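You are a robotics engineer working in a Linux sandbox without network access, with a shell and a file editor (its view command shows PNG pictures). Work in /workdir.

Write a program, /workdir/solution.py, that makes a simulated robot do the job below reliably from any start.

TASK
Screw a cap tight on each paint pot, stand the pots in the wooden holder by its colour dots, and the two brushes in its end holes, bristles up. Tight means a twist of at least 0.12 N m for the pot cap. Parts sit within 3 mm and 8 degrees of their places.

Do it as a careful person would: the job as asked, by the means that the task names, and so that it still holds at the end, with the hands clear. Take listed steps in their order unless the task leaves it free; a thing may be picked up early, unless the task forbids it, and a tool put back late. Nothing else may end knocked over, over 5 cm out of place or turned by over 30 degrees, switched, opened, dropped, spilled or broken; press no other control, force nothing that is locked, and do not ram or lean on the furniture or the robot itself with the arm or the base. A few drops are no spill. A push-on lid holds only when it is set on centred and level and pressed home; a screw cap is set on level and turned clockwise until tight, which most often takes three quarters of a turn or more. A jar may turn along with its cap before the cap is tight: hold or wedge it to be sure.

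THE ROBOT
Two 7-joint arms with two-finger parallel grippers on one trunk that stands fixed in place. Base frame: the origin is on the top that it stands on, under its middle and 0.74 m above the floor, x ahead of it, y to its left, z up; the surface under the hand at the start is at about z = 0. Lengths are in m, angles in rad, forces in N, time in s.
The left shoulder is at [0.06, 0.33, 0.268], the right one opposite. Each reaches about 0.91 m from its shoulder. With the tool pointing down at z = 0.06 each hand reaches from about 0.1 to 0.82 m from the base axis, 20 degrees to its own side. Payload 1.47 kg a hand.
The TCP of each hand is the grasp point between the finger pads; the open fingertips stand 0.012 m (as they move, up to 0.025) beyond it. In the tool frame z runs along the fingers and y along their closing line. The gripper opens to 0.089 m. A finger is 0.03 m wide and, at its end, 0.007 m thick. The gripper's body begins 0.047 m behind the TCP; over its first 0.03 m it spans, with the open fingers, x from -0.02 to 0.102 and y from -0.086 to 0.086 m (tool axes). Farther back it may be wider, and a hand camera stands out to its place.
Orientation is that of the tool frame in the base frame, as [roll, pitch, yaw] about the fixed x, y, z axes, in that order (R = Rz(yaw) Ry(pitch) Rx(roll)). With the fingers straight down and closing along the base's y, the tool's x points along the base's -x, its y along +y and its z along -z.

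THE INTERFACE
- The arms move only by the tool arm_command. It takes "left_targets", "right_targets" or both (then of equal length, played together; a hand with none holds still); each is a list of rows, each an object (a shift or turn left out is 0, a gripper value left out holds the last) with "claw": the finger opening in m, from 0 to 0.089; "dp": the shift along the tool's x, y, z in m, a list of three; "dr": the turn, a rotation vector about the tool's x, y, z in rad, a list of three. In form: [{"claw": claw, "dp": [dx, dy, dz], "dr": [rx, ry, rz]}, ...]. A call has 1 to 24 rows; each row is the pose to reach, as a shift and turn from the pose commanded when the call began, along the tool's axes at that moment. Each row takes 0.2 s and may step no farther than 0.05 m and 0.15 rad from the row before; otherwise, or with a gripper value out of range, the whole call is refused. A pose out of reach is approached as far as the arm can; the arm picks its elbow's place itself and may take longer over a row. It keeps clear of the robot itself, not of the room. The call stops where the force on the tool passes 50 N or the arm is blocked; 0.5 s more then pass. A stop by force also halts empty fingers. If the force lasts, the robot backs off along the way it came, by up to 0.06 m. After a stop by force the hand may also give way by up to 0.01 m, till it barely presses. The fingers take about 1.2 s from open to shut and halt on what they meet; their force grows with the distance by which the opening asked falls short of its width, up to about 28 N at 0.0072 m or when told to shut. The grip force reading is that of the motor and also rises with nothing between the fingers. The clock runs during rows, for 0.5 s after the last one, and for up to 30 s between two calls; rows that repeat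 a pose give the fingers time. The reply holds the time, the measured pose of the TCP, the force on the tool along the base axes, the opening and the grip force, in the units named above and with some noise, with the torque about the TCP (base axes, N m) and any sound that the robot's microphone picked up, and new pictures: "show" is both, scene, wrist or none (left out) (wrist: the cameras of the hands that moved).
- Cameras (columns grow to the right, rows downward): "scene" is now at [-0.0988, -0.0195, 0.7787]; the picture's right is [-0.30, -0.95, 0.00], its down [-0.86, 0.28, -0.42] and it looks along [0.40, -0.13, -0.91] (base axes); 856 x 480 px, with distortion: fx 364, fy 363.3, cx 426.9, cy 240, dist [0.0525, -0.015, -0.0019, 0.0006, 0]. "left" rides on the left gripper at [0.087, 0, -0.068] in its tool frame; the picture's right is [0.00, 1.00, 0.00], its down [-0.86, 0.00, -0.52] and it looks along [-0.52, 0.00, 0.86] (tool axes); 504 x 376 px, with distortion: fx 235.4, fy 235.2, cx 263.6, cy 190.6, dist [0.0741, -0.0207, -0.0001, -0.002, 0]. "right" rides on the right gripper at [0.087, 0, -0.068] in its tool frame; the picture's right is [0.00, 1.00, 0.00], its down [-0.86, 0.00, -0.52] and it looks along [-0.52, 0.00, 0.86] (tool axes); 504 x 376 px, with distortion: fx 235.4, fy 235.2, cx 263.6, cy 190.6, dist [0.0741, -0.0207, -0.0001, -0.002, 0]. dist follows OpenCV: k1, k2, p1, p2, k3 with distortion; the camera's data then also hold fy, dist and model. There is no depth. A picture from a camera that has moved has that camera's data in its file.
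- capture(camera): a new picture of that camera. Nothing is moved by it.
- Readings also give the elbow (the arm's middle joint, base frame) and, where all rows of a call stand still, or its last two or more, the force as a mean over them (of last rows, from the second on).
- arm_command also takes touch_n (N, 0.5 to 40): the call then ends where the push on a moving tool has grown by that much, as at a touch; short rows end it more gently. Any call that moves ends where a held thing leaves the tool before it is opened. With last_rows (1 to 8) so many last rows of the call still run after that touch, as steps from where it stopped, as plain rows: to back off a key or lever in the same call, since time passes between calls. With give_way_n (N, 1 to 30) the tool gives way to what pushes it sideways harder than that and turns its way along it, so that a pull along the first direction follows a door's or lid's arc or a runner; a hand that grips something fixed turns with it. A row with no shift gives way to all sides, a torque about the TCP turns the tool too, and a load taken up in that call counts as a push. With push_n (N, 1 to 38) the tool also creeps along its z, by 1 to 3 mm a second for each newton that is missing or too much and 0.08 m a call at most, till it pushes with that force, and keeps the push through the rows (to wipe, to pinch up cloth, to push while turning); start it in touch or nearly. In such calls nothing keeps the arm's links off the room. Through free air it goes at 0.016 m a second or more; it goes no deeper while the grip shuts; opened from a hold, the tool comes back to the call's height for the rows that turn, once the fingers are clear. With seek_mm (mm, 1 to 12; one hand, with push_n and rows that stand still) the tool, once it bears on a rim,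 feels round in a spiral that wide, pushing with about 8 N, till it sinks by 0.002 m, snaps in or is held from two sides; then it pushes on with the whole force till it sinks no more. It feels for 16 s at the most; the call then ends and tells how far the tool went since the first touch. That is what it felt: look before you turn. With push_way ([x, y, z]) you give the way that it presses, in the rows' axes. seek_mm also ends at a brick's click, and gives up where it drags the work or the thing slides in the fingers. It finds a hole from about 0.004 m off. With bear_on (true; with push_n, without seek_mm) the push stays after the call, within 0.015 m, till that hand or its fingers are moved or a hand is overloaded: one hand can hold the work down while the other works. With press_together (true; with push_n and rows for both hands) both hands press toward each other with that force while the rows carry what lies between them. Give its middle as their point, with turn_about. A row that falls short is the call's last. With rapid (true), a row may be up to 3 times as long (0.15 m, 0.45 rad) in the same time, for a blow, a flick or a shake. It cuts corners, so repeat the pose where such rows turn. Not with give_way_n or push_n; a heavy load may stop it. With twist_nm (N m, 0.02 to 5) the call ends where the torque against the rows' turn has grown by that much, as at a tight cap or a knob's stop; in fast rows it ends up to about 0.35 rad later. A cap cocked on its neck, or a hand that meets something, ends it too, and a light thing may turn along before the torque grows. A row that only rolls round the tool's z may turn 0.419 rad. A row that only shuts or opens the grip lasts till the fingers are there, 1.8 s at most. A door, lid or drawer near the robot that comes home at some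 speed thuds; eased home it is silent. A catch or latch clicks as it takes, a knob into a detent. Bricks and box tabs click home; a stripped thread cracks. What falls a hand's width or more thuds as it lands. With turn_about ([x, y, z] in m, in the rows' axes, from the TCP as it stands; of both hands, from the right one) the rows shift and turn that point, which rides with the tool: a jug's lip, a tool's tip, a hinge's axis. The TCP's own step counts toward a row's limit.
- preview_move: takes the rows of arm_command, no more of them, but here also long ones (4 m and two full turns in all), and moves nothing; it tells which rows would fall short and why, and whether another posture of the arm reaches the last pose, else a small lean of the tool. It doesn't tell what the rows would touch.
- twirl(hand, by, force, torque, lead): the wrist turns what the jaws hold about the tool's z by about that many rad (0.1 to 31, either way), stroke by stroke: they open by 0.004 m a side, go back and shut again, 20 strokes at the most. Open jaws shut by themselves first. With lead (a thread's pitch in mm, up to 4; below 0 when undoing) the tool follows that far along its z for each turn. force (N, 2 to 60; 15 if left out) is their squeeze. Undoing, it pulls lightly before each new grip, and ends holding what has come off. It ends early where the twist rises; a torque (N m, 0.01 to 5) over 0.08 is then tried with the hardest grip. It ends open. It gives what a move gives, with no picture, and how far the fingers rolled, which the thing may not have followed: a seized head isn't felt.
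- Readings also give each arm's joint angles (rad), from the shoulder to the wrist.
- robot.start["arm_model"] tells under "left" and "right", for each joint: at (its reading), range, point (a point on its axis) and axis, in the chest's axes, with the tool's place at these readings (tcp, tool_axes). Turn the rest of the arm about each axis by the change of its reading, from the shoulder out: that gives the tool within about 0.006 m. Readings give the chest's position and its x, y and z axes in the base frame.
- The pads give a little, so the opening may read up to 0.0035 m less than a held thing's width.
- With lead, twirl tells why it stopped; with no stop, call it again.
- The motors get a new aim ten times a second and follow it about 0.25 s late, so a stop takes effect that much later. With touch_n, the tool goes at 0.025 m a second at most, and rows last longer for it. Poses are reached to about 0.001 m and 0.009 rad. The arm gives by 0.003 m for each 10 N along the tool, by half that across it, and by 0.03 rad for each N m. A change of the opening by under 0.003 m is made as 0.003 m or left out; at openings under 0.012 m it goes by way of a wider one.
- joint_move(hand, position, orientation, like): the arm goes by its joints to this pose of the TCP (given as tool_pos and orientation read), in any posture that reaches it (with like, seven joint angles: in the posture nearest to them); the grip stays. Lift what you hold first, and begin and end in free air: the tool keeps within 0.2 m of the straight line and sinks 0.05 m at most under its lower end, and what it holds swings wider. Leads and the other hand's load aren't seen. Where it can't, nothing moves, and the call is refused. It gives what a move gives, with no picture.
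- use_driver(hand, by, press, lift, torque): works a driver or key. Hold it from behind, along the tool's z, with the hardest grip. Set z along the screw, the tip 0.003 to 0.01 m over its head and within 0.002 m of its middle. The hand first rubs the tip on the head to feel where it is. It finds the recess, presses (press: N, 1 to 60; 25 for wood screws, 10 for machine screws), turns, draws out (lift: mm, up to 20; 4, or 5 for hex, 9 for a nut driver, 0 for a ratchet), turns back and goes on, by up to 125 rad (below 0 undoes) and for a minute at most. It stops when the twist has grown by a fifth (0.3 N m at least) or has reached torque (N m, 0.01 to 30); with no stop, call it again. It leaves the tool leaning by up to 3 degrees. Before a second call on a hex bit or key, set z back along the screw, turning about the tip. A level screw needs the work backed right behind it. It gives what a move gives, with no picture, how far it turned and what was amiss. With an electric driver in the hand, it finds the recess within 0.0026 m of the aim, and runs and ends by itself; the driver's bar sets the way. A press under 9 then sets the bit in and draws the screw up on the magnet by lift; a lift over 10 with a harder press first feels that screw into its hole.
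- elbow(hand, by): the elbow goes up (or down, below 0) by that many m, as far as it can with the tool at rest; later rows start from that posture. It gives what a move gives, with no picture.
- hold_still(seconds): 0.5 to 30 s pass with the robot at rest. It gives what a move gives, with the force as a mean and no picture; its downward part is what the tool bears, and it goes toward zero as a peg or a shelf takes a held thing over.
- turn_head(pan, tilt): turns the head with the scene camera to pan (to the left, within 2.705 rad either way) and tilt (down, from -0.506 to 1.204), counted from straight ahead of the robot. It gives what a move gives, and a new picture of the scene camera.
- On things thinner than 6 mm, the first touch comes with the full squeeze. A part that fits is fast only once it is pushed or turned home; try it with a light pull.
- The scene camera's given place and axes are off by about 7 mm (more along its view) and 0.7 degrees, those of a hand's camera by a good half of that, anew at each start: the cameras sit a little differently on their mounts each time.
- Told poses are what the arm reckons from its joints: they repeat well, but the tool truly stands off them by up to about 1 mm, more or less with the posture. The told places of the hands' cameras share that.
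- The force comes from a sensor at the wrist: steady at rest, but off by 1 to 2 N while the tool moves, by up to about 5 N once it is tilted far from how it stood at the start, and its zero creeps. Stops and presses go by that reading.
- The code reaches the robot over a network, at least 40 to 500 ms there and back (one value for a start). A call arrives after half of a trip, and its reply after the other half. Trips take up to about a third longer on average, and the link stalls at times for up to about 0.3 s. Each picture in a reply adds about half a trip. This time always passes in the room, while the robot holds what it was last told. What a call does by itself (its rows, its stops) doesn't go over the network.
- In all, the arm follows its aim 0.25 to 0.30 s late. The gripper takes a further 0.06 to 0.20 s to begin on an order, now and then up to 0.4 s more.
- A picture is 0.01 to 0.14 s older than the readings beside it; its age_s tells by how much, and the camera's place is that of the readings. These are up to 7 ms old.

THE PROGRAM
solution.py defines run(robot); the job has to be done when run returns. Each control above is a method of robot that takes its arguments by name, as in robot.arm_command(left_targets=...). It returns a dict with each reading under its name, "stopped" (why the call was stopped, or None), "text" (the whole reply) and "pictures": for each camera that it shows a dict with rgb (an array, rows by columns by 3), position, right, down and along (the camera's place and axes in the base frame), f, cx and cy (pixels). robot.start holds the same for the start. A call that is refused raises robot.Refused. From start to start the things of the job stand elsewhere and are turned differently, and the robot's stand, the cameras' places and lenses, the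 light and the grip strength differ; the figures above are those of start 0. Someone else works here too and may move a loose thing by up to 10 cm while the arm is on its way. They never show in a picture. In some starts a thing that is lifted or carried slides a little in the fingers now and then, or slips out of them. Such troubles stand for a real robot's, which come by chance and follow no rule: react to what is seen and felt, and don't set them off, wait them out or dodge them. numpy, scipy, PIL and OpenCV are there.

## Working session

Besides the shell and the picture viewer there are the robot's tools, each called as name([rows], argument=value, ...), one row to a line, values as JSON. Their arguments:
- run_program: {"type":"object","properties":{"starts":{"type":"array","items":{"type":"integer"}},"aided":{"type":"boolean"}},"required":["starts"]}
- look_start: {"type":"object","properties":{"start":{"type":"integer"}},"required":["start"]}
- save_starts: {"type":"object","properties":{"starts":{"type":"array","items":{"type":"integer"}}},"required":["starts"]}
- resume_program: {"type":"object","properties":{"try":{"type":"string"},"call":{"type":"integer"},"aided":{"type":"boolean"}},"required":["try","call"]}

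Start 0 reads:
time: 0.0
left_tool_pos: [0.3894, 0.0434, 0.3131]
left_orientation: [-3.142, 0.0, -3.141]
left_wrist_force: [0.0, 0.0, 0.0]
left_moment: [0.0, 0.0, 0.0]
left_grip_width: 0.0888
left_finger_force: 0.0
left_joint angles: [0.609, -0.147, 0.099, 1.955, 0.014, 1.332, -2.438]
left_elbow: [0.0641, 0.3209, 0.566]
right_tool_pos: [0.4131, -0.3656, 0.2946]
right_orientation: [-3.141, 0.0, -3.142]
right_wrist_force: [0.0, 0.0, 0.0]
right_moment: [0.0, 0.0, 0.0]
right_grip_width: 0.0888
right_finger_force: 0.0
right_joint angles: [-0.977, -0.578, 0.688, 2.243, 0.361, 1.379, 2.697]
right_elbow: [0.0169, -0.207, 0.536]
chest position: [0.0001, -0.0, 0.2679]
chest axes: [[1.0, 0.0, 0.0], [0.0, 1.0, 0.0], [0.0, 0.0, 1.0]]
head pan, tilt: [-0.309, 1.133]
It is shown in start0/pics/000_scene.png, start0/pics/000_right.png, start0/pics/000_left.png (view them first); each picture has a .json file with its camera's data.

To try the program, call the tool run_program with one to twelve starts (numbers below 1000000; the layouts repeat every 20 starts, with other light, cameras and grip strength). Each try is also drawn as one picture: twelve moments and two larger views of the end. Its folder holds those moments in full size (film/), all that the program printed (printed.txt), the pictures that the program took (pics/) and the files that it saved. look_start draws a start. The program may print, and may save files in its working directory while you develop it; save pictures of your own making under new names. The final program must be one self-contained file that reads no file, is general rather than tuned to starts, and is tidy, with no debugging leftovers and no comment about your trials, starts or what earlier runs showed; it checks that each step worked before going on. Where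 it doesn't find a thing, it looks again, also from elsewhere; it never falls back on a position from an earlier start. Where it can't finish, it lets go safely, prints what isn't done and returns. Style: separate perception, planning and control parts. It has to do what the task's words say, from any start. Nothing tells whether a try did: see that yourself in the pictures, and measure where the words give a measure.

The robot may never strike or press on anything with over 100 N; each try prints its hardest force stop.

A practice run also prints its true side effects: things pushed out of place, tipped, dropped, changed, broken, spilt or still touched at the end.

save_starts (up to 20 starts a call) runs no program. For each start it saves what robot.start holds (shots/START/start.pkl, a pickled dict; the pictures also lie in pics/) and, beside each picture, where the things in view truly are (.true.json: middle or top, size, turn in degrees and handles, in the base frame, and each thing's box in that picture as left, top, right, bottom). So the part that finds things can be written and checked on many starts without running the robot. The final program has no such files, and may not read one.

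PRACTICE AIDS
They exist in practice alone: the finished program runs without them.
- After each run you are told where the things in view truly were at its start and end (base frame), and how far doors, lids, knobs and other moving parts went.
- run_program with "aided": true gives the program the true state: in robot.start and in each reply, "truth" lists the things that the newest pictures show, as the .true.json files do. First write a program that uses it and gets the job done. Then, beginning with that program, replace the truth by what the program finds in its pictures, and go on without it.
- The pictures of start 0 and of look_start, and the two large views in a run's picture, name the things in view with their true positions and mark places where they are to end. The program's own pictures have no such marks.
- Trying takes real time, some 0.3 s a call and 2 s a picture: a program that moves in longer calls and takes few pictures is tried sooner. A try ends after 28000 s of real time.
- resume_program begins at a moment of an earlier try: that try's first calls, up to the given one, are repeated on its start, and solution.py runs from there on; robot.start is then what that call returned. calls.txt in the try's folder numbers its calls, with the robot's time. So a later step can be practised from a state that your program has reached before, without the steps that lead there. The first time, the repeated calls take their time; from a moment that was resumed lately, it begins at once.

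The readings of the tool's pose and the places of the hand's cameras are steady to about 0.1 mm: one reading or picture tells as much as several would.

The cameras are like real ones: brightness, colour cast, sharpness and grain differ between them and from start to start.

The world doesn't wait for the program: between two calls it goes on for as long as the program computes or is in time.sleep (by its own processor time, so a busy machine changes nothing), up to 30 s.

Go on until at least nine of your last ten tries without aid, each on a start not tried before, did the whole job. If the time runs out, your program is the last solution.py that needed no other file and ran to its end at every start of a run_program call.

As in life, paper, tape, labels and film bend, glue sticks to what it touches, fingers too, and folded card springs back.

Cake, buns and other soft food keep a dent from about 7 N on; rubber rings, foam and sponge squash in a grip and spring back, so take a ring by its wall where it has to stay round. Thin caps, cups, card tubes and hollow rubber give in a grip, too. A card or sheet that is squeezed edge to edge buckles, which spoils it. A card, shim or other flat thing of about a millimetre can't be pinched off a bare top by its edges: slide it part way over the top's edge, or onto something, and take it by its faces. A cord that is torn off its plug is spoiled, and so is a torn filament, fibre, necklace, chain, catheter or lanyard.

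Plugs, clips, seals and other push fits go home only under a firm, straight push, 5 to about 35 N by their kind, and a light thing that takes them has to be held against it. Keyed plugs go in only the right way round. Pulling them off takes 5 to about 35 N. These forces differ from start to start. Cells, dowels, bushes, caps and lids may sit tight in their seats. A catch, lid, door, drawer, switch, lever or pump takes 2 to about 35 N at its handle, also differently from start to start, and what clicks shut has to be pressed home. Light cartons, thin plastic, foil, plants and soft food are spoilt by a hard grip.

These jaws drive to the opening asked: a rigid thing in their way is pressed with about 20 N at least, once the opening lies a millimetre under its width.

```bash
cd /workdir && ls -laR . | head -50 && cat start0/pics/*.json; nproc; free -g; python3 -c "import cv2, numpy, scipy; print(cv2.__version__, numpy.__version__, scipy.__version__)"; python3 --version
```

```text
.:
total 16
drwxr-xr-x  4 agent agent 4096 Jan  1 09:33 .
drwxr-xr-x 22 root  root  4096 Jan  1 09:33 ..
drwxr-xr-x  2 agent agent 4096 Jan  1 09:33 pics
drwxr-xr-x  3 agent agent 4096 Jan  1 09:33 start0

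./pics:
total 8
drwxr-xr-x 2 agent agent 4096 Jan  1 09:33 .
drwxr-xr-x 4 agent agent 4096 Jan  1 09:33 ..

./start0:
total 12
drwxr-xr-x 3 agent agent 4096 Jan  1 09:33 .
drwxr-xr-x 4 agent agent 4096 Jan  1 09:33 ..
drwxr-xr-x 2 agent agent 4096 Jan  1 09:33 pics

./start0/pics:
total 1032
drwxr-xr-x 2 agent agent   4096 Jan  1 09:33 .
drwxr-xr-x 3 agent agent   4096 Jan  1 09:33 ..
-rw-r--r-- 1 agent agent    276 Jan  1  1970 000_left.json
-rw-r--r-- 1 agent agent 274251 Jan  1  1970 000_left.png
-rw-r--r-- 1 agent agent    277 Jan  1  1970 000_right.json
-rw-r--r-- 1 agent agent 246915 Jan  1  1970 000_right.png
-rw-r--r-- 1 agent agent    279 Jan  1  1970 000_scene.json
-rw-r--r-- 1 agent agent 509634 Jan  1  1970 000_scene.png
{"position": [0.3033, 0.0426, 0.3815], "right": [0.0002, 1.0, -0.0002], "down": [0.8553, -0.0001, 0.5182], "along": [0.5182, -0.0002, -0.8553], "f": 235.4, "cx": 263.6, "cy": 190.6, "fy": 235.2, "dist": [0.0741, -0.0207, -0.0001, -0.002, 0], "model": "radial", "age_s": 0.037}{"position": [0.3258, -0.3654, 0.3628], "right": [0.0007, 1.0, -0.0001], "down": [0.8557, -0.0005, 0.5175], "along": [0.5175, -0.0005, -0.8557], "f": 235.4, "cx": 263.6, "cy": 190.6, "fy": 235.2, "dist": [0.0741, -0.0207, -0.0001, -0.002, 0], "model": "radial", "age_s": 0.028}{"position": [-0.0988, -0.0195, 0.7787], "right": [-0.3045, -0.9525, 0.0], "down": [-0.8627, 0.2757, -0.4239], "along": [0.4038, -0.1291, -0.9057], "f": 364.0, "cx": 426.9, "cy": 240.0, "fy": 363.3, "dist": [0.0525, -0.015, -0.0019, 0.0006, 0], "model": "radial", "age_s": 0.026}2
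               total        used        free      shared  buff/cache   available
Mem:               3           0           3           0           0           3
Swap:              0           0           0
4.12.0 2.3.5 1.16.1
Python 3.13.15
```

View /workdir/start0/pics/000_scene.png

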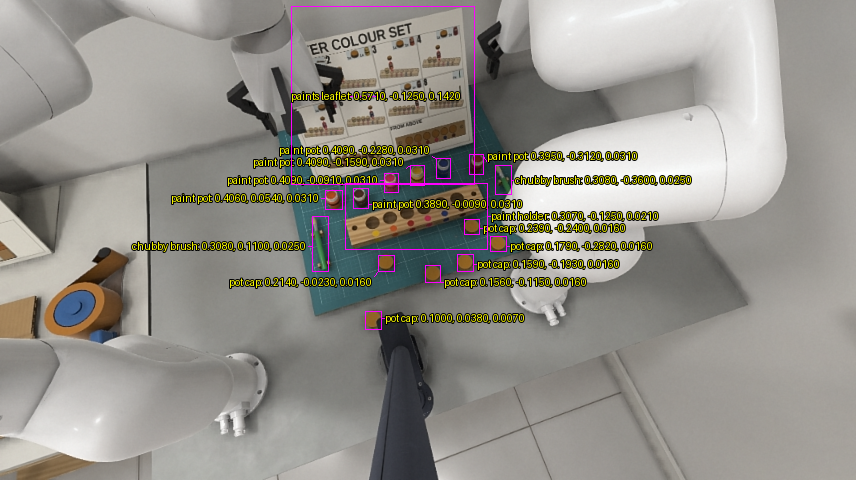

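View /workdir/start0/pics/000_right.png

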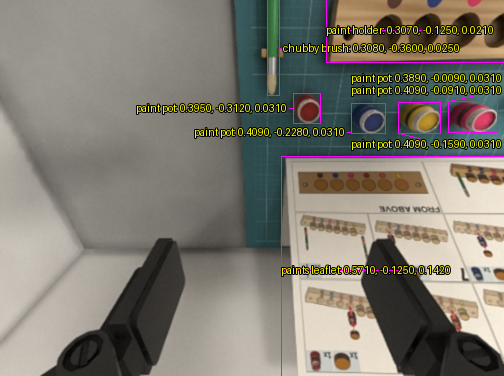

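View /workdir/start0/pics/000_left.png

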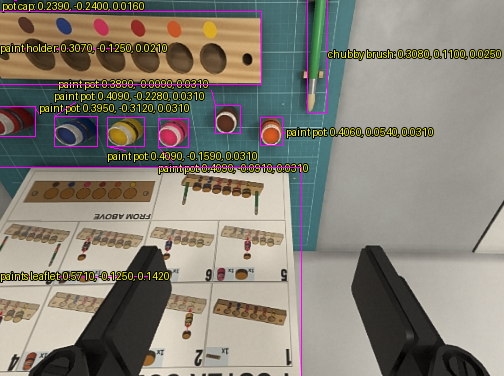

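save_starts(starts=[0,1,2,3,4,5,6,7,8,9,10,11,12,13,14,15,16,17,18,19])

```text
shots/0: start.pkl, pics/000_scene.true.json, pics/000_right.true.json, pics/000_left.true.json
shots/1: start.pkl, pics/000_scene.true.json, pics/000_right.true.json, pics/000_left.true.json
shots/2: start.pkl, pics/000_scene.true.json, pics/000_right.true.json, pics/000_left.true.json
shots/3: start.pkl, pics/000_scene.true.json, pics/000_right.true.json, pics/000_left.true.json
shots/4: start.pkl, pics/000_scene.true.json, pics/000_right.true.json, pics/000_left.true.json
shots/5: start.pkl, pics/000_scene.true.json, pics/000_right.true.json, pics/000_left.true.json
shots/6: start.pkl, pics/000_scene.true.json, pics/000_right.true.json, pics/000_left.true.json
shots/7: start.pkl, pics/000_scene.true.json, pics/000_right.true.json, pics/000_left.true.json
shots/8: start.pkl, pics/000_scene.true.json, pics/000_right.true.json, pics/000_left.true.json
shots/9: start.pkl, pics/000_scene.true.json, pics/000_right.true.json, pics/000_left.true.json
shots/10: start.pkl, pics/000_scene.true.json, pics/000_right.true.json, pics/000_left.true.json
shots/11: start.pkl, pics/000_scene.true.json, pics/000_right.true.json, pics/000_left.true.json
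shots/12: start.pkl, pics/000_scene.true.json, pics/000_right.true.json, pics/000_left.true.json
shots/13: start.pkl, pics/000_scene.true.json, pics/000_right.true.json, pics/000_left.true.json
shots/14: start.pkl, pics/000_scene.true.json, pics/000_right.true.json, pics/000_left.true.json
shots/15: start.pkl, pics/000_scene.true.json, pics/000_right.true.json, pics/000_left.true.json
shots/16: start.pkl, pics/000_scene.true.json, pics/000_right.true.json, pics/000_left.true.json
shots/17: start.pkl, pics/000_scene.true.json, pics/000_right.true.json, pics/000_left.true.json
shots/18: start.pkl, pics/000_scene.true.json, pics/000_right.true.json, pics/000_left.true.json
shots/19: start.pkl, pics/000_scene.true.json, pics/000_right.true.json, pics/000_left.true.json
```

look_start(start=1)

```text
time: 0.0
left_tool_pos: [0.3735, 0.1174, 0.3366]
left_orientation: [3.138, -0.003, -3.14]
left_wrist_force: [0.0, 0.0, 0.0]
left_moment: [0.0, 0.0, 0.0]
left_grip_width: 0.0888
left_finger_force: 0.0
left_joint angles: [1.063, -0.365, -0.38, 2.063, -0.136, 1.424, -2.416]
left_elbow: [0.048, 0.391, 0.559]
right_tool_pos: [0.3841, -0.2581, 0.3009]
right_orientation: [-3.141, 0.002, 3.142]
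right_wrist_force: [0.0, 0.0, 0.0]
right_moment: [0.0, 0.0, 0.0]
right_grip_width: 0.0888
right_finger_force: 0.1
right_joint angles: [1.279, -0.778, -0.754, 2.272, -0.504, 1.499, -2.416]
right_elbow: [0.0431, -0.5109, 0.504]
chest position: [0.0, -0.0002, 0.268]
chest axes: [[1.0, 0.0004, 0.0], [-0.0004, 1.0, 0.0], [0.0, 0.0, 1.0]]
head pan, tilt: [0.023, 1.075]
pictures: runs/002_start1/pics/000_scene.png, runs/002_start1/pics/000_right.png, runs/002_start1/pics/000_left.png
```

```bash
cd /workdir && ls -R shots/0 runs && cat shots/0/pics/000_scene.true.json && python3 -c "
import pickle
d=pickle.load(open('shots/0/start.pkl','rb'))
for k,v in d.items():
    if k=='pictures':
        for c,p in v.items():
            print(c,{a:(b.shape if a=='rgb' else b) for a,b in p.items()})
    else: print(k,repr(v))
"
```

```text
runs:
002_start1

runs/002_start1:
pics

runs/002_start1/pics:
000_left.json
000_left.png
000_right.json
000_right.png
000_scene.json
000_scene.png

shots/0:
pics
start.pkl

shots/0/pics:
000_left.json
000_left.png
000_left.true.json
000_right.json
000_right.png
000_right.true.json
000_scene.json
000_scene.png
000_scene.true.json
{"time_s": 0.0, "things": [{"name": "paint pot", "centre": [0.409, -0.159, 0.031], "size": [0.032, 0.032, 0.044], "yaw": -90.0, "tilt": 0, "foot_top_z": [0.009, 0.053], "box": [410, 165, 424, 185]}, {"name": "paint pot", "centre": [0.406, 0.054, 0.031], "size": [0.032, 0.032, 0.044], "yaw": 86.0, "tilt": 0, "foot_top_z": [0.009, 0.053], "box": [325, 190, 342, 209]}, {"name": "paint pot", "centre": [0.395, -0.312, 0.031], "size": [0.032, 0.032, 0.044], "yaw": 163.0, "tilt": 0, "foot_top_z": [0.009, 0.053], "box": [469, 154, 483, 174]}, {"name": "paint pot", "centre": [0.409, -0.091, 0.031], "size": [0.032, 0.032, 0.044], "yaw":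 -80.0, "tilt": 0, "foot_top_z": [0.009, 0.053], "box": [384, 173, 398, 192]}, {"name": "paint pot", "centre": [0.409, -0.228, 0.031], "size": [0.032, 0.032, 0.044], "yaw": -103.0, "tilt": 0, "foot_top_z": [0.009, 0.053], "box": [436, 158, 450, 178]}, {"name": "paint pot", "centre": [0.389, -0.009, 0.031], "size": [0.032, 0.032, 0.044], "yaw": -54.0, "tilt": 0, "foot_top_z": [0.009, 0.053], "box": [353, 188, 368, 208]}, {"name": "chubby brush", "centre": [0.308, 0.11, 0.025], "size": [0.012, 0.012, 0.142], "yaw": -90.0, "tilt": 90, "foot_top_z": [0.017, 0.032], "box": [312, 216, 328, 271]}, {"name": "chubby brush", "centre": [0.308, -0.36, 0.025], "size": [0.012, 0.012, 0.142], "yaw": -90.0, "tilt": 90, "foot_top_z": [0.017, 0.032], "box": [495, 165, 511, 194]}, {"name": "pot cap", "centre": [0.1, 0.038, 0.007], "size": [0.034, 0.034, 0.013], "yaw": -102.0, "tilt": 0, "foot_top_z": [0.0, 0.013], "box": [365, 311, 381, 329]}, {"name": "pot cap", "centre": [0.214, -0.023, 0.016], "size": [0.034, 0.034, 0.013], "yaw": 130.0, "tilt": 0, "foot_top_z": [0.009, 0.022], "box": [378, 255, 394, 271]}, {"name": "pot cap", "centre": [0.156, -0.115, 0.016], "size": [0.034, 0.034, 0.013], "yaw": -64.0, "tilt": 0, "foot_top_z": [0.009, 0.022], "box": [425, 265, 440, 282]}, {"name": "pot cap", "centre": [0.159, -0.193, 0.016], "size": [0.034, 0.034, 0.013], "yaw": 94.0, "tilt": 0, "foot_top_z": [0.009, 0.022], "box": [457, 254, 473, 271]}, {"name": "pot cap", "centre": [0.239, -0.24, 0.016], "size": [0.034, 0.034, 0.013], "yaw": 5.0, "tilt": 0, "foot_top_z": [0.009, 0.022], "box": [464, 219, 479, 234]}, {"name": "pot cap", "centre": [0.179, -0.282, 0.016], "size": [0.034, 0.034, 0.013], "yaw": 6.0, "tilt": 0, "foot_top_z": [0.009, 0.022], "box": [490, 236, 506, 251]}, {"name": "paints leaflet",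 "centre": [0.571, -0.125, 0.142], "size": [0.42, 0.193, 0.265], "yaw": -90.0, "tilt": 0, "foot_top_z": [0.009, 0.274], "box": [291, 6, 474, 184]}, {"name": "paint holder", "centre": [0.307, -0.125, 0.021], "size": [0.33, 0.068, 0.024], "yaw": -90.0, "tilt": 0, "foot_top_z": [0.009, 0.033], "box": [345, 183, 487, 249]}]}stopped None
text 'time: 0.0\nleft_tool_pos: [0.3894, 0.0434, 0.3131]\nleft_orientation: [-3.142, 0.0, -3.141]\nleft_wrist_force: [0.0, 0.0, 0.0]\nleft_moment: [0.0, 0.0, 0.0]\nleft_grip_width: 0.0888\nleft_finger_force: 0.0\nleft_joint angles: [0.609, -0.147, 0.099, 1.955, 0.014, 1.332, -2.438]\nleft_elbow: [0.0641, 0.3209, 0.566]\nright_tool_pos: [0.4131, -0.3656, 0.2946]\nright_orientation: [-3.141, 0.0, -3.142]\nright_wrist_force: [0.0, 0.0, 0.0]\nright_moment: [0.0, 0.0, 0.0]\nright_grip_width: 0.0888\nright_finger_force: 0.0\nright_joint angles: [-0.977, -0.578, 0.688, 2.243, 0.361, 1.379, 2.697]\nright_elbow: [0.0169, -0.207, 0.536]\nchest position: [0.0001, -0.0, 0.2679]\nchest axes: [[1.0, 0.0, 0.0], [0.0, 1.0, 0.0], [0.0, 0.0, 1.0]]\nhead pan, tilt: [-0.309, 1.133]'
time 0.0
left_tool_pos [0.3894, 0.0434, 0.3131]
left_orientation [-3.142, 0.0, -3.141]
left_wrist_force [0.0, 0.0, 0.0]
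left_moment [0.0, 0.0, 0.0]
left_grip_width 0.0888
left_finger_force 0.0
left_joint angles [0.609, -0.147, 0.099, 1.955, 0.014, 1.332, -2.438]
left_elbow [0.0641, 0.3209, 0.566]
right_tool_pos [0.4131, -0.3656, 0.2946]
right_orientation [-3.141, 0.0, -3.142]
right_wrist_force [0.0, 0.0, 0.0]
right_moment [0.0, 0.0, 0.0]
right_grip_width 0.0888
right_finger_force 0.0
right_joint angles [-0.977, -0.578, 0.688, 2.243, 0.361, 1.379, 2.697]
right_elbow [0.0169, -0.207, 0.536]
chest position [0.0001, -0.0, 0.2679]
chest axes [[1.0, 0.0, 0.0], [0.0, 1.0, 0.0], [0.0, 0.0, 1.0]]
head pan, tilt [-0.309, 1.133]
scene {'position': array([-0.0988, -0.0195,  0.7787]), 'right': array([-0.3045, -0.9525,  0.    ]), 'down': array([-0.8627,  0.2757, -0.4239]), 'along': array([ 0.4038, -0.1291, -0.9057]), 'f': 364.0, 'cx': 426.9, 'cy': 240.0, 'fy': 363.3, 'dist': array([ 0.0525, -0.015 , -0.0019,  0.0006,  0.    ]), 'model': 'radial', 'age_s': 0.026, 'rgb': (480, 856, 3)}
right {'position': array([ 0.3258, -0.3654,  0.3628]), 'right': array([ 7.e-04,  1.e+00, -1.e-04]), 'down': array([ 8.557e-01, -5.000e-04,  5.175e-01]), 'along': array([ 5.175e-01, -5.000e-04, -8.557e-01]), 'f': 235.4, 'cx': 263.6, 'cy': 190.6, 'fy': 235.2, 'dist': array([ 0.0741, -0.0207, -0.0001, -0.002 ,  0.    ]), 'model': 'radial', 'age_s': 0.028, 'rgb': (376, 504, 3)}
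left {'position': array([0.3033, 0.0426, 0.3815]), 'right': array([ 2.e-04,  1.e+00, -2.e-04]), 'down': array([ 8.553e-01, -1.000e-04,  5.182e-01]), 'along': array([ 5.182e-01, -2.000e-04, -8.553e-01]), 'f': 235.4, 'cx': 263.6, 'cy': 190.6, 'fy': 235.2, 'dist': array([ 0.0741, -0.0207, -0.0001, -0.002 ,  0.    ]), 'model': 'radial', 'age_s': 0.037, 'rgb': (376, 504, 3)}
arm_model {'left': {'at': [0.60895, -0.14661, 0.09983, 1.95494, 0.01431, 1.33221, -2.43753], 'range': [[-3.05433, 3.05433], [-2.02458, 2.05949], [-3.05433, 3.05433], [-0.05236, 3.15905], [-3.05433, 3.05433], [-1.65806, 3.10669], [-3.05433, 3.05433]], 'point': [[0.06, 0.33, 0.0], [0.06, 0.33, 0.0], [0.0249, 0.3545, 0.2899], [0.0643, 0.3206, 0.2975], [0.3311, 0.0924, 0.292], [0.3311, 0.0924, 0.292], [0.3891, 0.0432, 0.195]], 'axis': [[0.0, 0.0, -1.0], [0.572, 0.8203, 0.0], [0.1198, -0.0836, -0.9893], [0.6501, 0.7598, 0.0146], [-0.7406, 0.6291, 0.236], [0.6475, 0.762, 0.0006], [-0.0007, -0.0003, 1.0]], 'slides': [False, False, False, False, False, False, False], 'tcp': [0.3892, 0.0433, 0.0452], 'tool_axes': [[-1.0, 0.0003, -0.0007], [0.0003, 1.0, 0.0003], [0.0007, 0.0003, -1.0]]}, 'right': {'at': [-0.97669, -0.57823, 0.68818, 2.24275, 0.36146, 1.37898, 2.69636], 'range': [[-3.05433, 3.05433], [-2.02458, 2.05949], [-3.05433, 3.05433], [-0.05236, 3.15905], [-3.05433, 3.05433], [-1.65806, 3.10669], [-3.05433, 3.05433]], 'point': [[0.06, -0.33, 0.0], [0.06, -0.33, 0.0], [-0.0296, -0.1973, 0.2454], [0.017, -0.2068, 0.2676], [0.3447, -0.333, 0.2734], [0.3447, -0.333, 0.2734], [0.4132, -0.3657, 0.1764]], 'axis': [[0.0, 0.0, 1.0], [0.8287, 0.5597, 0.0], [-0.3059, 0.4529, 0.8374], [0.3424, 0.8731, -0.3471], [0.8857, -0.4232, -0.1908], [0.4312, 0.9023, 0.0001], [-0.0001, 0.0001, -1.0]], 'slides': [False, False, False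, False, False, False, False], 'tcp': [0.4132, -0.3657, 0.0266], 'tool_axes': [[-1.0, 0.0006, 0.0001], [0.0006, 1.0, 0.0001], [-0.0001, 0.0001, -1.0]]}}
```

View /workdir/runs/002_start1/pics/000_scene.png

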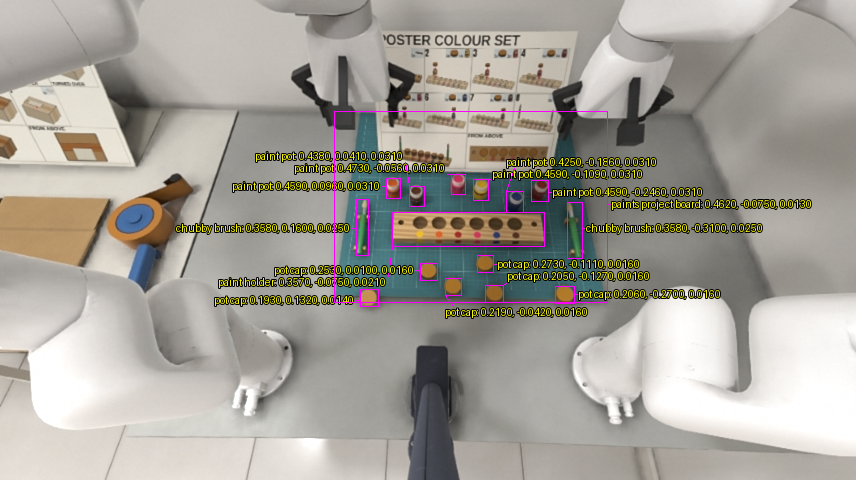

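```bash
cd /workdir && cat > dump.py <<'E'
import json,pickle,glob
for s in range(20):
    seen={}
    for c in ['scene','left','right']:
        t=json.load(open(f'shots/{s}/pics/000_{c}.true.json'))
        for th in t['things']:
            seen[(th['name'],tuple(th['centre']))]=th
    d=pickle.load(open(f'shots/{s}/start.pkl','rb'))
    print('== start',s,d['left_tool_pos'],d['right_tool_pos'],d['head pan, tilt'],d['chest position'], d['left_joint angles'],d['right_joint angles'])
    for k in sorted(seen):
        th=seen[k]
        extra={a:b for a,b in th.items() if a not in('name','centre','size','yaw','tilt','foot_top_z','box')}
        print('  ',th['name'],th['centre'],th['size'],th['yaw'],th['tilt'],th['foot_top_z'],extra or '')
E
python3 dump.py > dump.txt; head -120 dump.txt
```

```text
== start 0 [0.3894, 0.0434, 0.3131] [0.4131, -0.3656, 0.2946] [-0.309, 1.133] [0.0001, -0.0, 0.2679] [0.609, -0.147, 0.099, 1.955, 0.014, 1.332, -2.438] [-0.977, -0.578, 0.688, 2.243, 0.361, 1.379, 2.697]
   chubby brush [0.308, -0.36, 0.025] [0.012, 0.012, 0.142] -90.0 90 [0.017, 0.032] 
   chubby brush [0.308, 0.11, 0.025] [0.012, 0.012, 0.142] -90.0 90 [0.017, 0.032] 
   paint holder [0.307, -0.125, 0.021] [0.33, 0.068, 0.024] -90.0 0 [0.009, 0.033] 
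   paint pot [0.389, -0.009, 0.031] [0.032, 0.032, 0.044] -54.0 0 [0.009, 0.053] 
   paint pot [0.395, -0.312, 0.031] [0.032, 0.032, 0.044] 163.0 0 [0.009, 0.053] 
   paint pot [0.406, 0.054, 0.031] [0.032, 0.032, 0.044] 86.0 0 [0.009, 0.053] 
   paint pot [0.409, -0.228, 0.031] [0.032, 0.032, 0.044] -103.0 0 [0.009, 0.053] 
   paint pot [0.409, -0.159, 0.031] [0.032, 0.032, 0.044] -90.0 0 [0.009, 0.053] 
   paint pot [0.409, -0.091, 0.031] [0.032, 0.032, 0.044] -80.0 0 [0.009, 0.053] 
   paints leaflet [0.571, -0.125, 0.142] [0.42, 0.193, 0.265] -90.0 0 [0.009, 0.274] 
   pot cap [0.1, 0.038, 0.007] [0.034, 0.034, 0.013] -102.0 0 [0.0, 0.013] 
   pot cap [0.156, -0.115, 0.016] [0.034, 0.034, 0.013] -64.0 0 [0.009, 0.022] 
   pot cap [0.159, -0.193, 0.016] [0.034, 0.034, 0.013] 94.0 0 [0.009, 0.022] 
   pot cap [0.179, -0.282, 0.016] [0.034, 0.034, 0.013] 6.0 0 [0.009, 0.022] 
   pot cap [0.214, -0.023, 0.016] [0.034, 0.034, 0.013] 130.0 0 [0.009, 0.022] 
   pot cap [0.239, -0.24, 0.016] [0.034, 0.034, 0.013] 5.0 0 [0.009, 0.022] 
== start 1 [0.3735, 0.1174, 0.3366] [0.3841, -0.2581, 0.3009] [0.023, 1.075] [0.0, -0.0002, 0.268] [1.063, -0.365, -0.38, 2.063, -0.136, 1.424, -2.416] [1.279, -0.778, -0.754, 2.272, -0.504, 1.499, -2.416]
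   chubby brush [0.358, -0.31, 0.025] [0.012, 0.012, 0.142] -90.0 90 [0.017, 0.032] 
   chubby brush [0.358, 0.16, 0.025] [0.012, 0.012, 0.142] -90.0 90 [0.017, 0.032] 
   paint holder [0.357, -0.075, 0.021] [0.33, 0.068, 0.024] -90.0 0 [0.009, 0.033] 
   paint pot [0.425, -0.186, 0.031] [0.032, 0.032, 0.044] 108.0 0 [0.009, 0.053] 
   paint pot [0.438, 0.041, 0.031] [0.032, 0.032, 0.044] -74.0 0 [0.009, 0.053] 
   paint pot [0.459, -0.246, 0.031] [0.032, 0.032, 0.044] -97.0 0 [0.009, 0.053] 
   paint pot [0.459, -0.109, 0.031] [0.032, 0.032, 0.044] -90.0 0 [0.009, 0.053] 
   paint pot [0.459, 0.096, 0.031] [0.032, 0.032, 0.044] -86.0 0 [0.009, 0.053] 
   paint pot [0.473, -0.056, 0.031] [0.032, 0.032, 0.044] -125.0 0 [0.009, 0.053] 
   paints project board [0.462, -0.075, 0.013] [0.56, 0.53, 0.026] -90.0 0 [0.0, 0.026] 
   pot cap [0.193, 0.132, 0.014] [0.034, 0.034, 0.013] -142.0 30 [-0.003, 0.032] 
   pot cap [0.205, -0.127, 0.016] [0.034, 0.034, 0.013] 169.0 0 [0.009, 0.022] 
   pot cap [0.206, -0.27, 0.016] [0.034, 0.034, 0.013] 15.0 0 [0.009, 0.022] 
   pot cap [0.219, -0.042, 0.016] [0.034, 0.034, 0.013] -93.0 0 [0.009, 0.022] 
   pot cap [0.253, 0.01, 0.016] [0.034, 0.034, 0.013] 84.0 0 [0.009, 0.022] 
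   pot cap [0.273, -0.111, 0.016] [0.034, 0.034, 0.013] -141.0 0 [0.009, 0.022] 
== start 2 [0.4024, 0.2292, 0.273] [0.3775, -0.1016, 0.3259] [0.035, 1.045] [0.0, 0.0001, 0.2682] [0.641, -0.429, -0.3, 2.307, -0.131, 1.25, -2.733] [0.857, -0.304, -0.197, 2.063, -0.061, 1.379, -2.464]
   chubby brush [0.358, -0.26, 0.025] [0.012, 0.012, 0.142] -90.0 90 [0.017, 0.032] 
   chubby brush [0.358, 0.21, 0.025] [0.012, 0.012, 0.142] -90.0 90 [0.017, 0.032] 
   paint holder [0.357, -0.025, 0.021] [0.33, 0.068, 0.024] -90.0 0 [0.009, 0.033] 
   paint pot [0.427, -0.19, 0.031] [0.032, 0.032, 0.044] 155.0 0 [0.009, 0.053] 
   paint pot [0.459, -0.128, 0.031] [0.032, 0.032, 0.044] -103.0 0 [0.009, 0.053] 
   paint pot [0.459, 0.078, 0.031] [0.032, 0.032, 0.044] -74.0 0 [0.009, 0.053] 
   paint pot [0.459, 0.146, 0.031] [0.032, 0.032, 0.044] -86.0 0 [0.009, 0.053] 
   paint pot [0.485, 0.018, 0.031] [0.032, 0.032, 0.044] 61.0 0 [0.009, 0.053] 
   paint pot [0.488, -0.05, 0.031] [0.032, 0.032, 0.044] 130.0 0 [0.009, 0.053] 
   paints leaflet [0.621, -0.025, 0.142] [0.42, 0.193, 0.265] -90.0 0 [0.009, 0.274] 
   pot cap [0.216, 0.144, 0.016] [0.034, 0.034, 0.013] -179.0 0 [0.009, 0.022] 
   pot cap [0.231, 0.077, 0.016] [0.034, 0.034, 0.013] 106.0 0 [0.009, 0.022] 
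   pot cap [0.241, -0.125, 0.016] [0.034, 0.034, 0.013] 16.0 0 [0.009, 0.022] 
   pot cap [0.282, -0.209, 0.016] [0.034, 0.034, 0.013] -153.0 0 [0.009, 0.022] 
   pot cap [0.289, -0.003, 0.016] [0.034, 0.034, 0.013] -80.0 0 [0.009, 0.022] 
   pot cap [0.291, -0.068, 0.016] [0.034, 0.034, 0.013] -174.0 0 [0.009, 0.022] 
== start 3 [0.3961, 0.2398, 0.3139] [0.4198, -0.1948, 0.2614] [-0.267, 1.138] [-0.0, 0.0, 0.2681] [0.625, -0.468, -0.29, 2.22, -0.131, 1.375, -2.749] [1.407, -0.525, -0.881, 2.239, -0.415, 1.279, -2.417]
   chubby brush [0.308, -0.26, 0.025] [0.012, 0.012, 0.142] -90.0 90 [0.017, 0.032] 
   chubby brush [0.308, 0.21, 0.025] [0.012, 0.012, 0.142] -90.0 90 [0.017, 0.032] 
   paint pot [0.382, -0.19, 0.031] [0.032, 0.032, 0.044] 17.0 0 [0.009, 0.053] 
   paint pot [0.409, -0.127, 0.031] [0.032, 0.032, 0.044] -103.0 0 [0.009, 0.053] 
   paint pot [0.409, -0.059, 0.031] [0.032, 0.032, 0.044] -90.0 0 [0.009, 0.053] 
   paint pot [0.409, 0.009, 0.031] [0.032, 0.032, 0.044] -80.0 0 [0.009, 0.053] 
   paint pot [0.41, 0.162, 0.031] [0.032, 0.032, 0.044] 25.0 0 [0.009, 0.053] 
   paint pot [0.414, 0.092, 0.031] [0.032, 0.032, 0.044] -101.0 0 [0.009, 0.053] 
   paints leaflet [0.571, -0.025, 0.142] [0.42, 0.193, 0.265] -90.0 0 [0.009, 0.274] 
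   paints project board [0.412, -0.025, 0.013] [0.56, 0.53, 0.026] -90.0 0 [0.0, 0.026] 
   pot cap [0.133, 0.019, 0.011] [0.034, 0.034, 0.013] -33.0 18 [-0.002, 0.025] 
   pot cap [0.137, 0.168, 0.012] [0.034, 0.034, 0.013] -175.0 21 [0.0, 0.025] 
   pot cap [0.167, -0.079, 0.016] [0.034, 0.034, 0.013] -115.0 0 [0.009, 0.022] 
   pot cap [0.204, 0.009, 0.016] [0.034, 0.034, 0.013] 170.0 0 [0.009, 0.022] 
   pot cap [0.206, -0.195, 0.016] [0.034, 0.034, 0.013] -70.0 0 [0.009, 0.022] 
   pot cap [0.23, -0.051, 0.016] [0.034, 0.034, 0.013] -138.0 0 [0.009, 0.022] 
== start 4 [0.3442, 0.1867, 0.3323] [0.4329, -0.1634, 0.2766] [0.159, 1.115] [-0.0, -0.0002, 0.268] [0.916, -0.585, -0.328, 2.239, -0.18, 1.464, -2.482] [1.445, -0.393, -0.887, 2.133, -0.314, 1.279, -2.45]
   chubby brush [0.358, -0.26, 0.025] [0.012, 0.012, 0.142] -90.0 90 [0.017, 0.032] 
   chubby brush [0.358, 0.21, 0.025] [0.012, 0.012, 0.142] -90.0 90 [0.017, 0.032] 
   paint holder [0.357, -0.025, 0.021] [0.33, 0.068, 0.024] -90.0 0 [0.009, 0.033] 
   paint pot [0.422, 0.091, 0.031] [0.032, 0.032, 0.044] 99.0 0 [0.009, 0.053] 
   paint pot [0.431, 0.011, 0.031] [0.032, 0.032, 0.044] -45.0 0 [0.009, 0.053] 
   paint pot [0.433, -0.129, 0.031] [0.032, 0.032, 0.044] 10.0 0 [0.009, 0.053] 
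   paint pot [0.438, -0.055, 0.031] [0.032, 0.032, 0.044] -177.0 0 [0.009, 0.053] 
   paint pot [0.448, 0.143, 0.031] [0.032, 0.032, 0.044] 170.0 0 [0.009, 0.053] 
   paint pot [0.478, -0.242, 0.031] [0.032, 0.032, 0.044] 81.0 0 [0.009, 0.053] 
   paints leaflet [0.621, -0.025, 0.142] [0.42, 0.193, 0.265] -90.0 0 [0.009, 0.274] 
   pot cap [0.188, -0.053, 0.013] [0.034, 0.034, 0.013] -140.0 22 [-0.003, 0.028] 
   pot cap [0.191, -0.161, 0.013] [0.034, 0.034, 0.013] 33.0 26 [-0.003, 0.03] 
   pot cap [0.193, 0.189, 0.014] [0.034, 0.034, 0.013] 149.0 30 [-0.003, 0.032] 
   pot cap [0.231, -0.223, 0.016] [0.034, 0.034, 0.013] -24.0 0 [0.009, 0.022] 
   pot cap [0.233, 0.079, 0.016] [0.034, 0.034, 0.013] -116.0 0 [0.009, 0.022] 
   pot cap [0.254, 0.009, 0.016] [0.034, 0.034, 0.013] 170.0 0 [0.009, 0.022] 
== start 5 [0.4352, 0.2493, 0.2624] [0.4274, -0.1754, 0.2544] [0.091, 1.054] [-0.0001, 0.0, 0.2682] [1.337, -0.572, -0.929, 2.231, -0.468, 1.311, -2.517] [1.44, -0.438, -0.906, 2.213, -0.361, 1.234, -2.435]
   chubby brush [0.358, -0.26, 0.025] [0.012, 0.012, 0.142] -90.0 90 [0.017, 0.032] 
   chubby brush [0.358, 0.21, 0.025] [0.012, 0.012, 0.142] -90.0 90 [0.017, 0.032] 
   paint holder [0.357, -0.025, 0.021] [0.33, 0.068, 0.024] -90.0 0 [0.009, 0.033] 
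   paint pot [0.433, -0.19, 0.031] [0.032, 0.032, 0.044] -18.0 0 [0.009, 0.053] 
   paint pot [0.459, -0.127, 0.031] [0.032, 0.032, 0.044] -103.0 0 [0.009, 0.053] 
   paint pot [0.459, -0.059, 0.031] [0.032, 0.032, 0.044] -90.0 0 [0.009, 0.053] 
   paint pot [0.459, 0.009, 0.031] [0.032, 0.032, 0.044] -80.0 0 [0.009, 0.053] 
   paint pot [0.459, 0.146, 0.031] [0.032, 0.032, 0.044] -86.0 0 [0.009, 0.053] 
   paint pot [0.471, 0.088, 0.031] [0.032, 0.032, 0.044] -57.0 0 [0.009, 0.053] 
   paints leaflet [0.621, -0.025, 0.142] [0.42, 0.193, 0.265] -90.0 0 [0.009, 0.274] 
   pot cap [0.203, 0.089, 0.016] [0.034, 0.034, 0.013] 122.0 0 [0.009, 0.022] 
   pot cap [0.237, -0.134, 0.016] [0.034, 0.034, 0.013] -169.0 0 [0.009, 0.022] 
   pot cap [0.255, 0.193, 0.016] [0.034, 0.034, 0.013] -85.0 0 [0.009, 0.022] 
   pot cap [0.256, -0.195, 0.016] [0.034, 0.034, 0.013] -70.0 0 [0.009, 0.022] 
   pot cap [0.257, -0.059, 0.016] [0.034, 0.034, 0.013] -150.0 0 [0.009, 0.022] 
   pot cap [0.282, 0.056, 0.016] [0.034, 0.034, 0.013] -150.0 0 [0.009, 0.022] 
== start 6 [0.3497, 0.1761, 0.3292] [0.3766, -0.1072, 0.3268] [-0.199, 1.103] [0.0001, -0.0001, 0.268] [0.925, -0.55, -0.326, 2.227, -0.169, 1.442, -2.477] [0.838, -0.318, -0.188, 2.075, -0.059, 1.381, -2.473]
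   chubby brush [0.358, -0.26, 0.025] [0.012, 0.012, 0.142] -90.0 90 [0.017, 0.032] 
   chubby brush [0.358, 0.21, 0.025] [0.012, 0.012, 0.142] -90.0 90 [0.017, 0.032] 
   paint holder [0.357, -0.025, 0.021] [0.33, 0.068, 0.024] -90.0 0 [0.009, 0.033] 
   paint pot [0.434, 0.122, 0.031] [0.032, 0.032, 0.044] 171.0 0 [0.009, 0.053] 
   paint pot [0.446, 0.066, 0.031] [0.032, 0.032, 0.044] 15.0 0 [0.009, 0.053] 
   paint pot [0.459, -0.128, 0.031] [0.032, 0.032, 0.044] -103.0 0 [0.009, 0.053] 
   paint pot [0.459, 0.009, 0.031] [0.032, 0.032, 0.044] -80.0 0 [0.009, 0.053] 
   paint pot [0.475, -0.072, 0.031] [0.032, 0.032, 0.044] -58.0 0 [0.009, 0.053] 
   paint pot [0.483, -0.226, 0.031] [0.032, 0.032, 0.044] 148.0 0 [0.009, 0.053] 
   paints project board [0.462, -0.025, 0.013] [0.56, 0.53, 0.026] -90.0 0 [0.0, 0.026] 
   pot cap [0.154, 0.212, 0.007] [0.034, 0.034, 0.013] -24.0 0 [0.0, 0.013] 
   pot cap [0.188, -0.106, 0.013] [0.034, 0.034, 0.013] 166.0 22 [-0.001, 0.026] 
   pot cap [0.241, -0.185, 0.016] [0.034, 0.034, 0.013] 55.0 0 [0.009, 0.022] 
   pot cap [0.257, -0.059, 0.016] [0.034, 0.034, 0.013] -150.0 0 [0.009, 0.022] 
   pot cap [0.264, 0.077, 0.016] [0.034, 0.034, 0.013] 130.0 0 [0.009, 0.022] 
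   pot cap [0.287, 0.008, 0.016] [0.034, 0.034, 0.013] -105.0 0 [0.009, 0.022] 
== start 7 [0.3899, 0.0326, 0.2924] [0.3772, -0.2682, 0.3129] [-0.024, 1.136] [0.0001, 0.0001, 0.268] [0.567, -0.12, 0.157, 1.988, 0.019, 1.271, -2.428] [1.258, -0.806, -0.726, 2.257, -0.501, 1.55, -2.424]
```

```bash
cd /workdir && mkdir -p view && python3 -c "
import pickle,cv2,numpy as np
for g in range(2):
    ims=[]
    for s in range(g*10,g*10+10):
        d=pickle.load(open(f'shots/{s}/start.pkl','rb'))
        im=d['pictures']['scene']['rgb'][40:380,230:630,::-1].copy()
        cv2.putText(im,str(s),(5,20),0,0.7,(0,0,255),2)
        ims.append(im)
    ims+= [np.zeros_like(ims[0])]*2
    cv2.imwrite(f'view/all{g}.png',np.vstack([np.hstack(ims[i:i+4]) for i in range(0,12,4)]))
"
```

```text
(no output)
```

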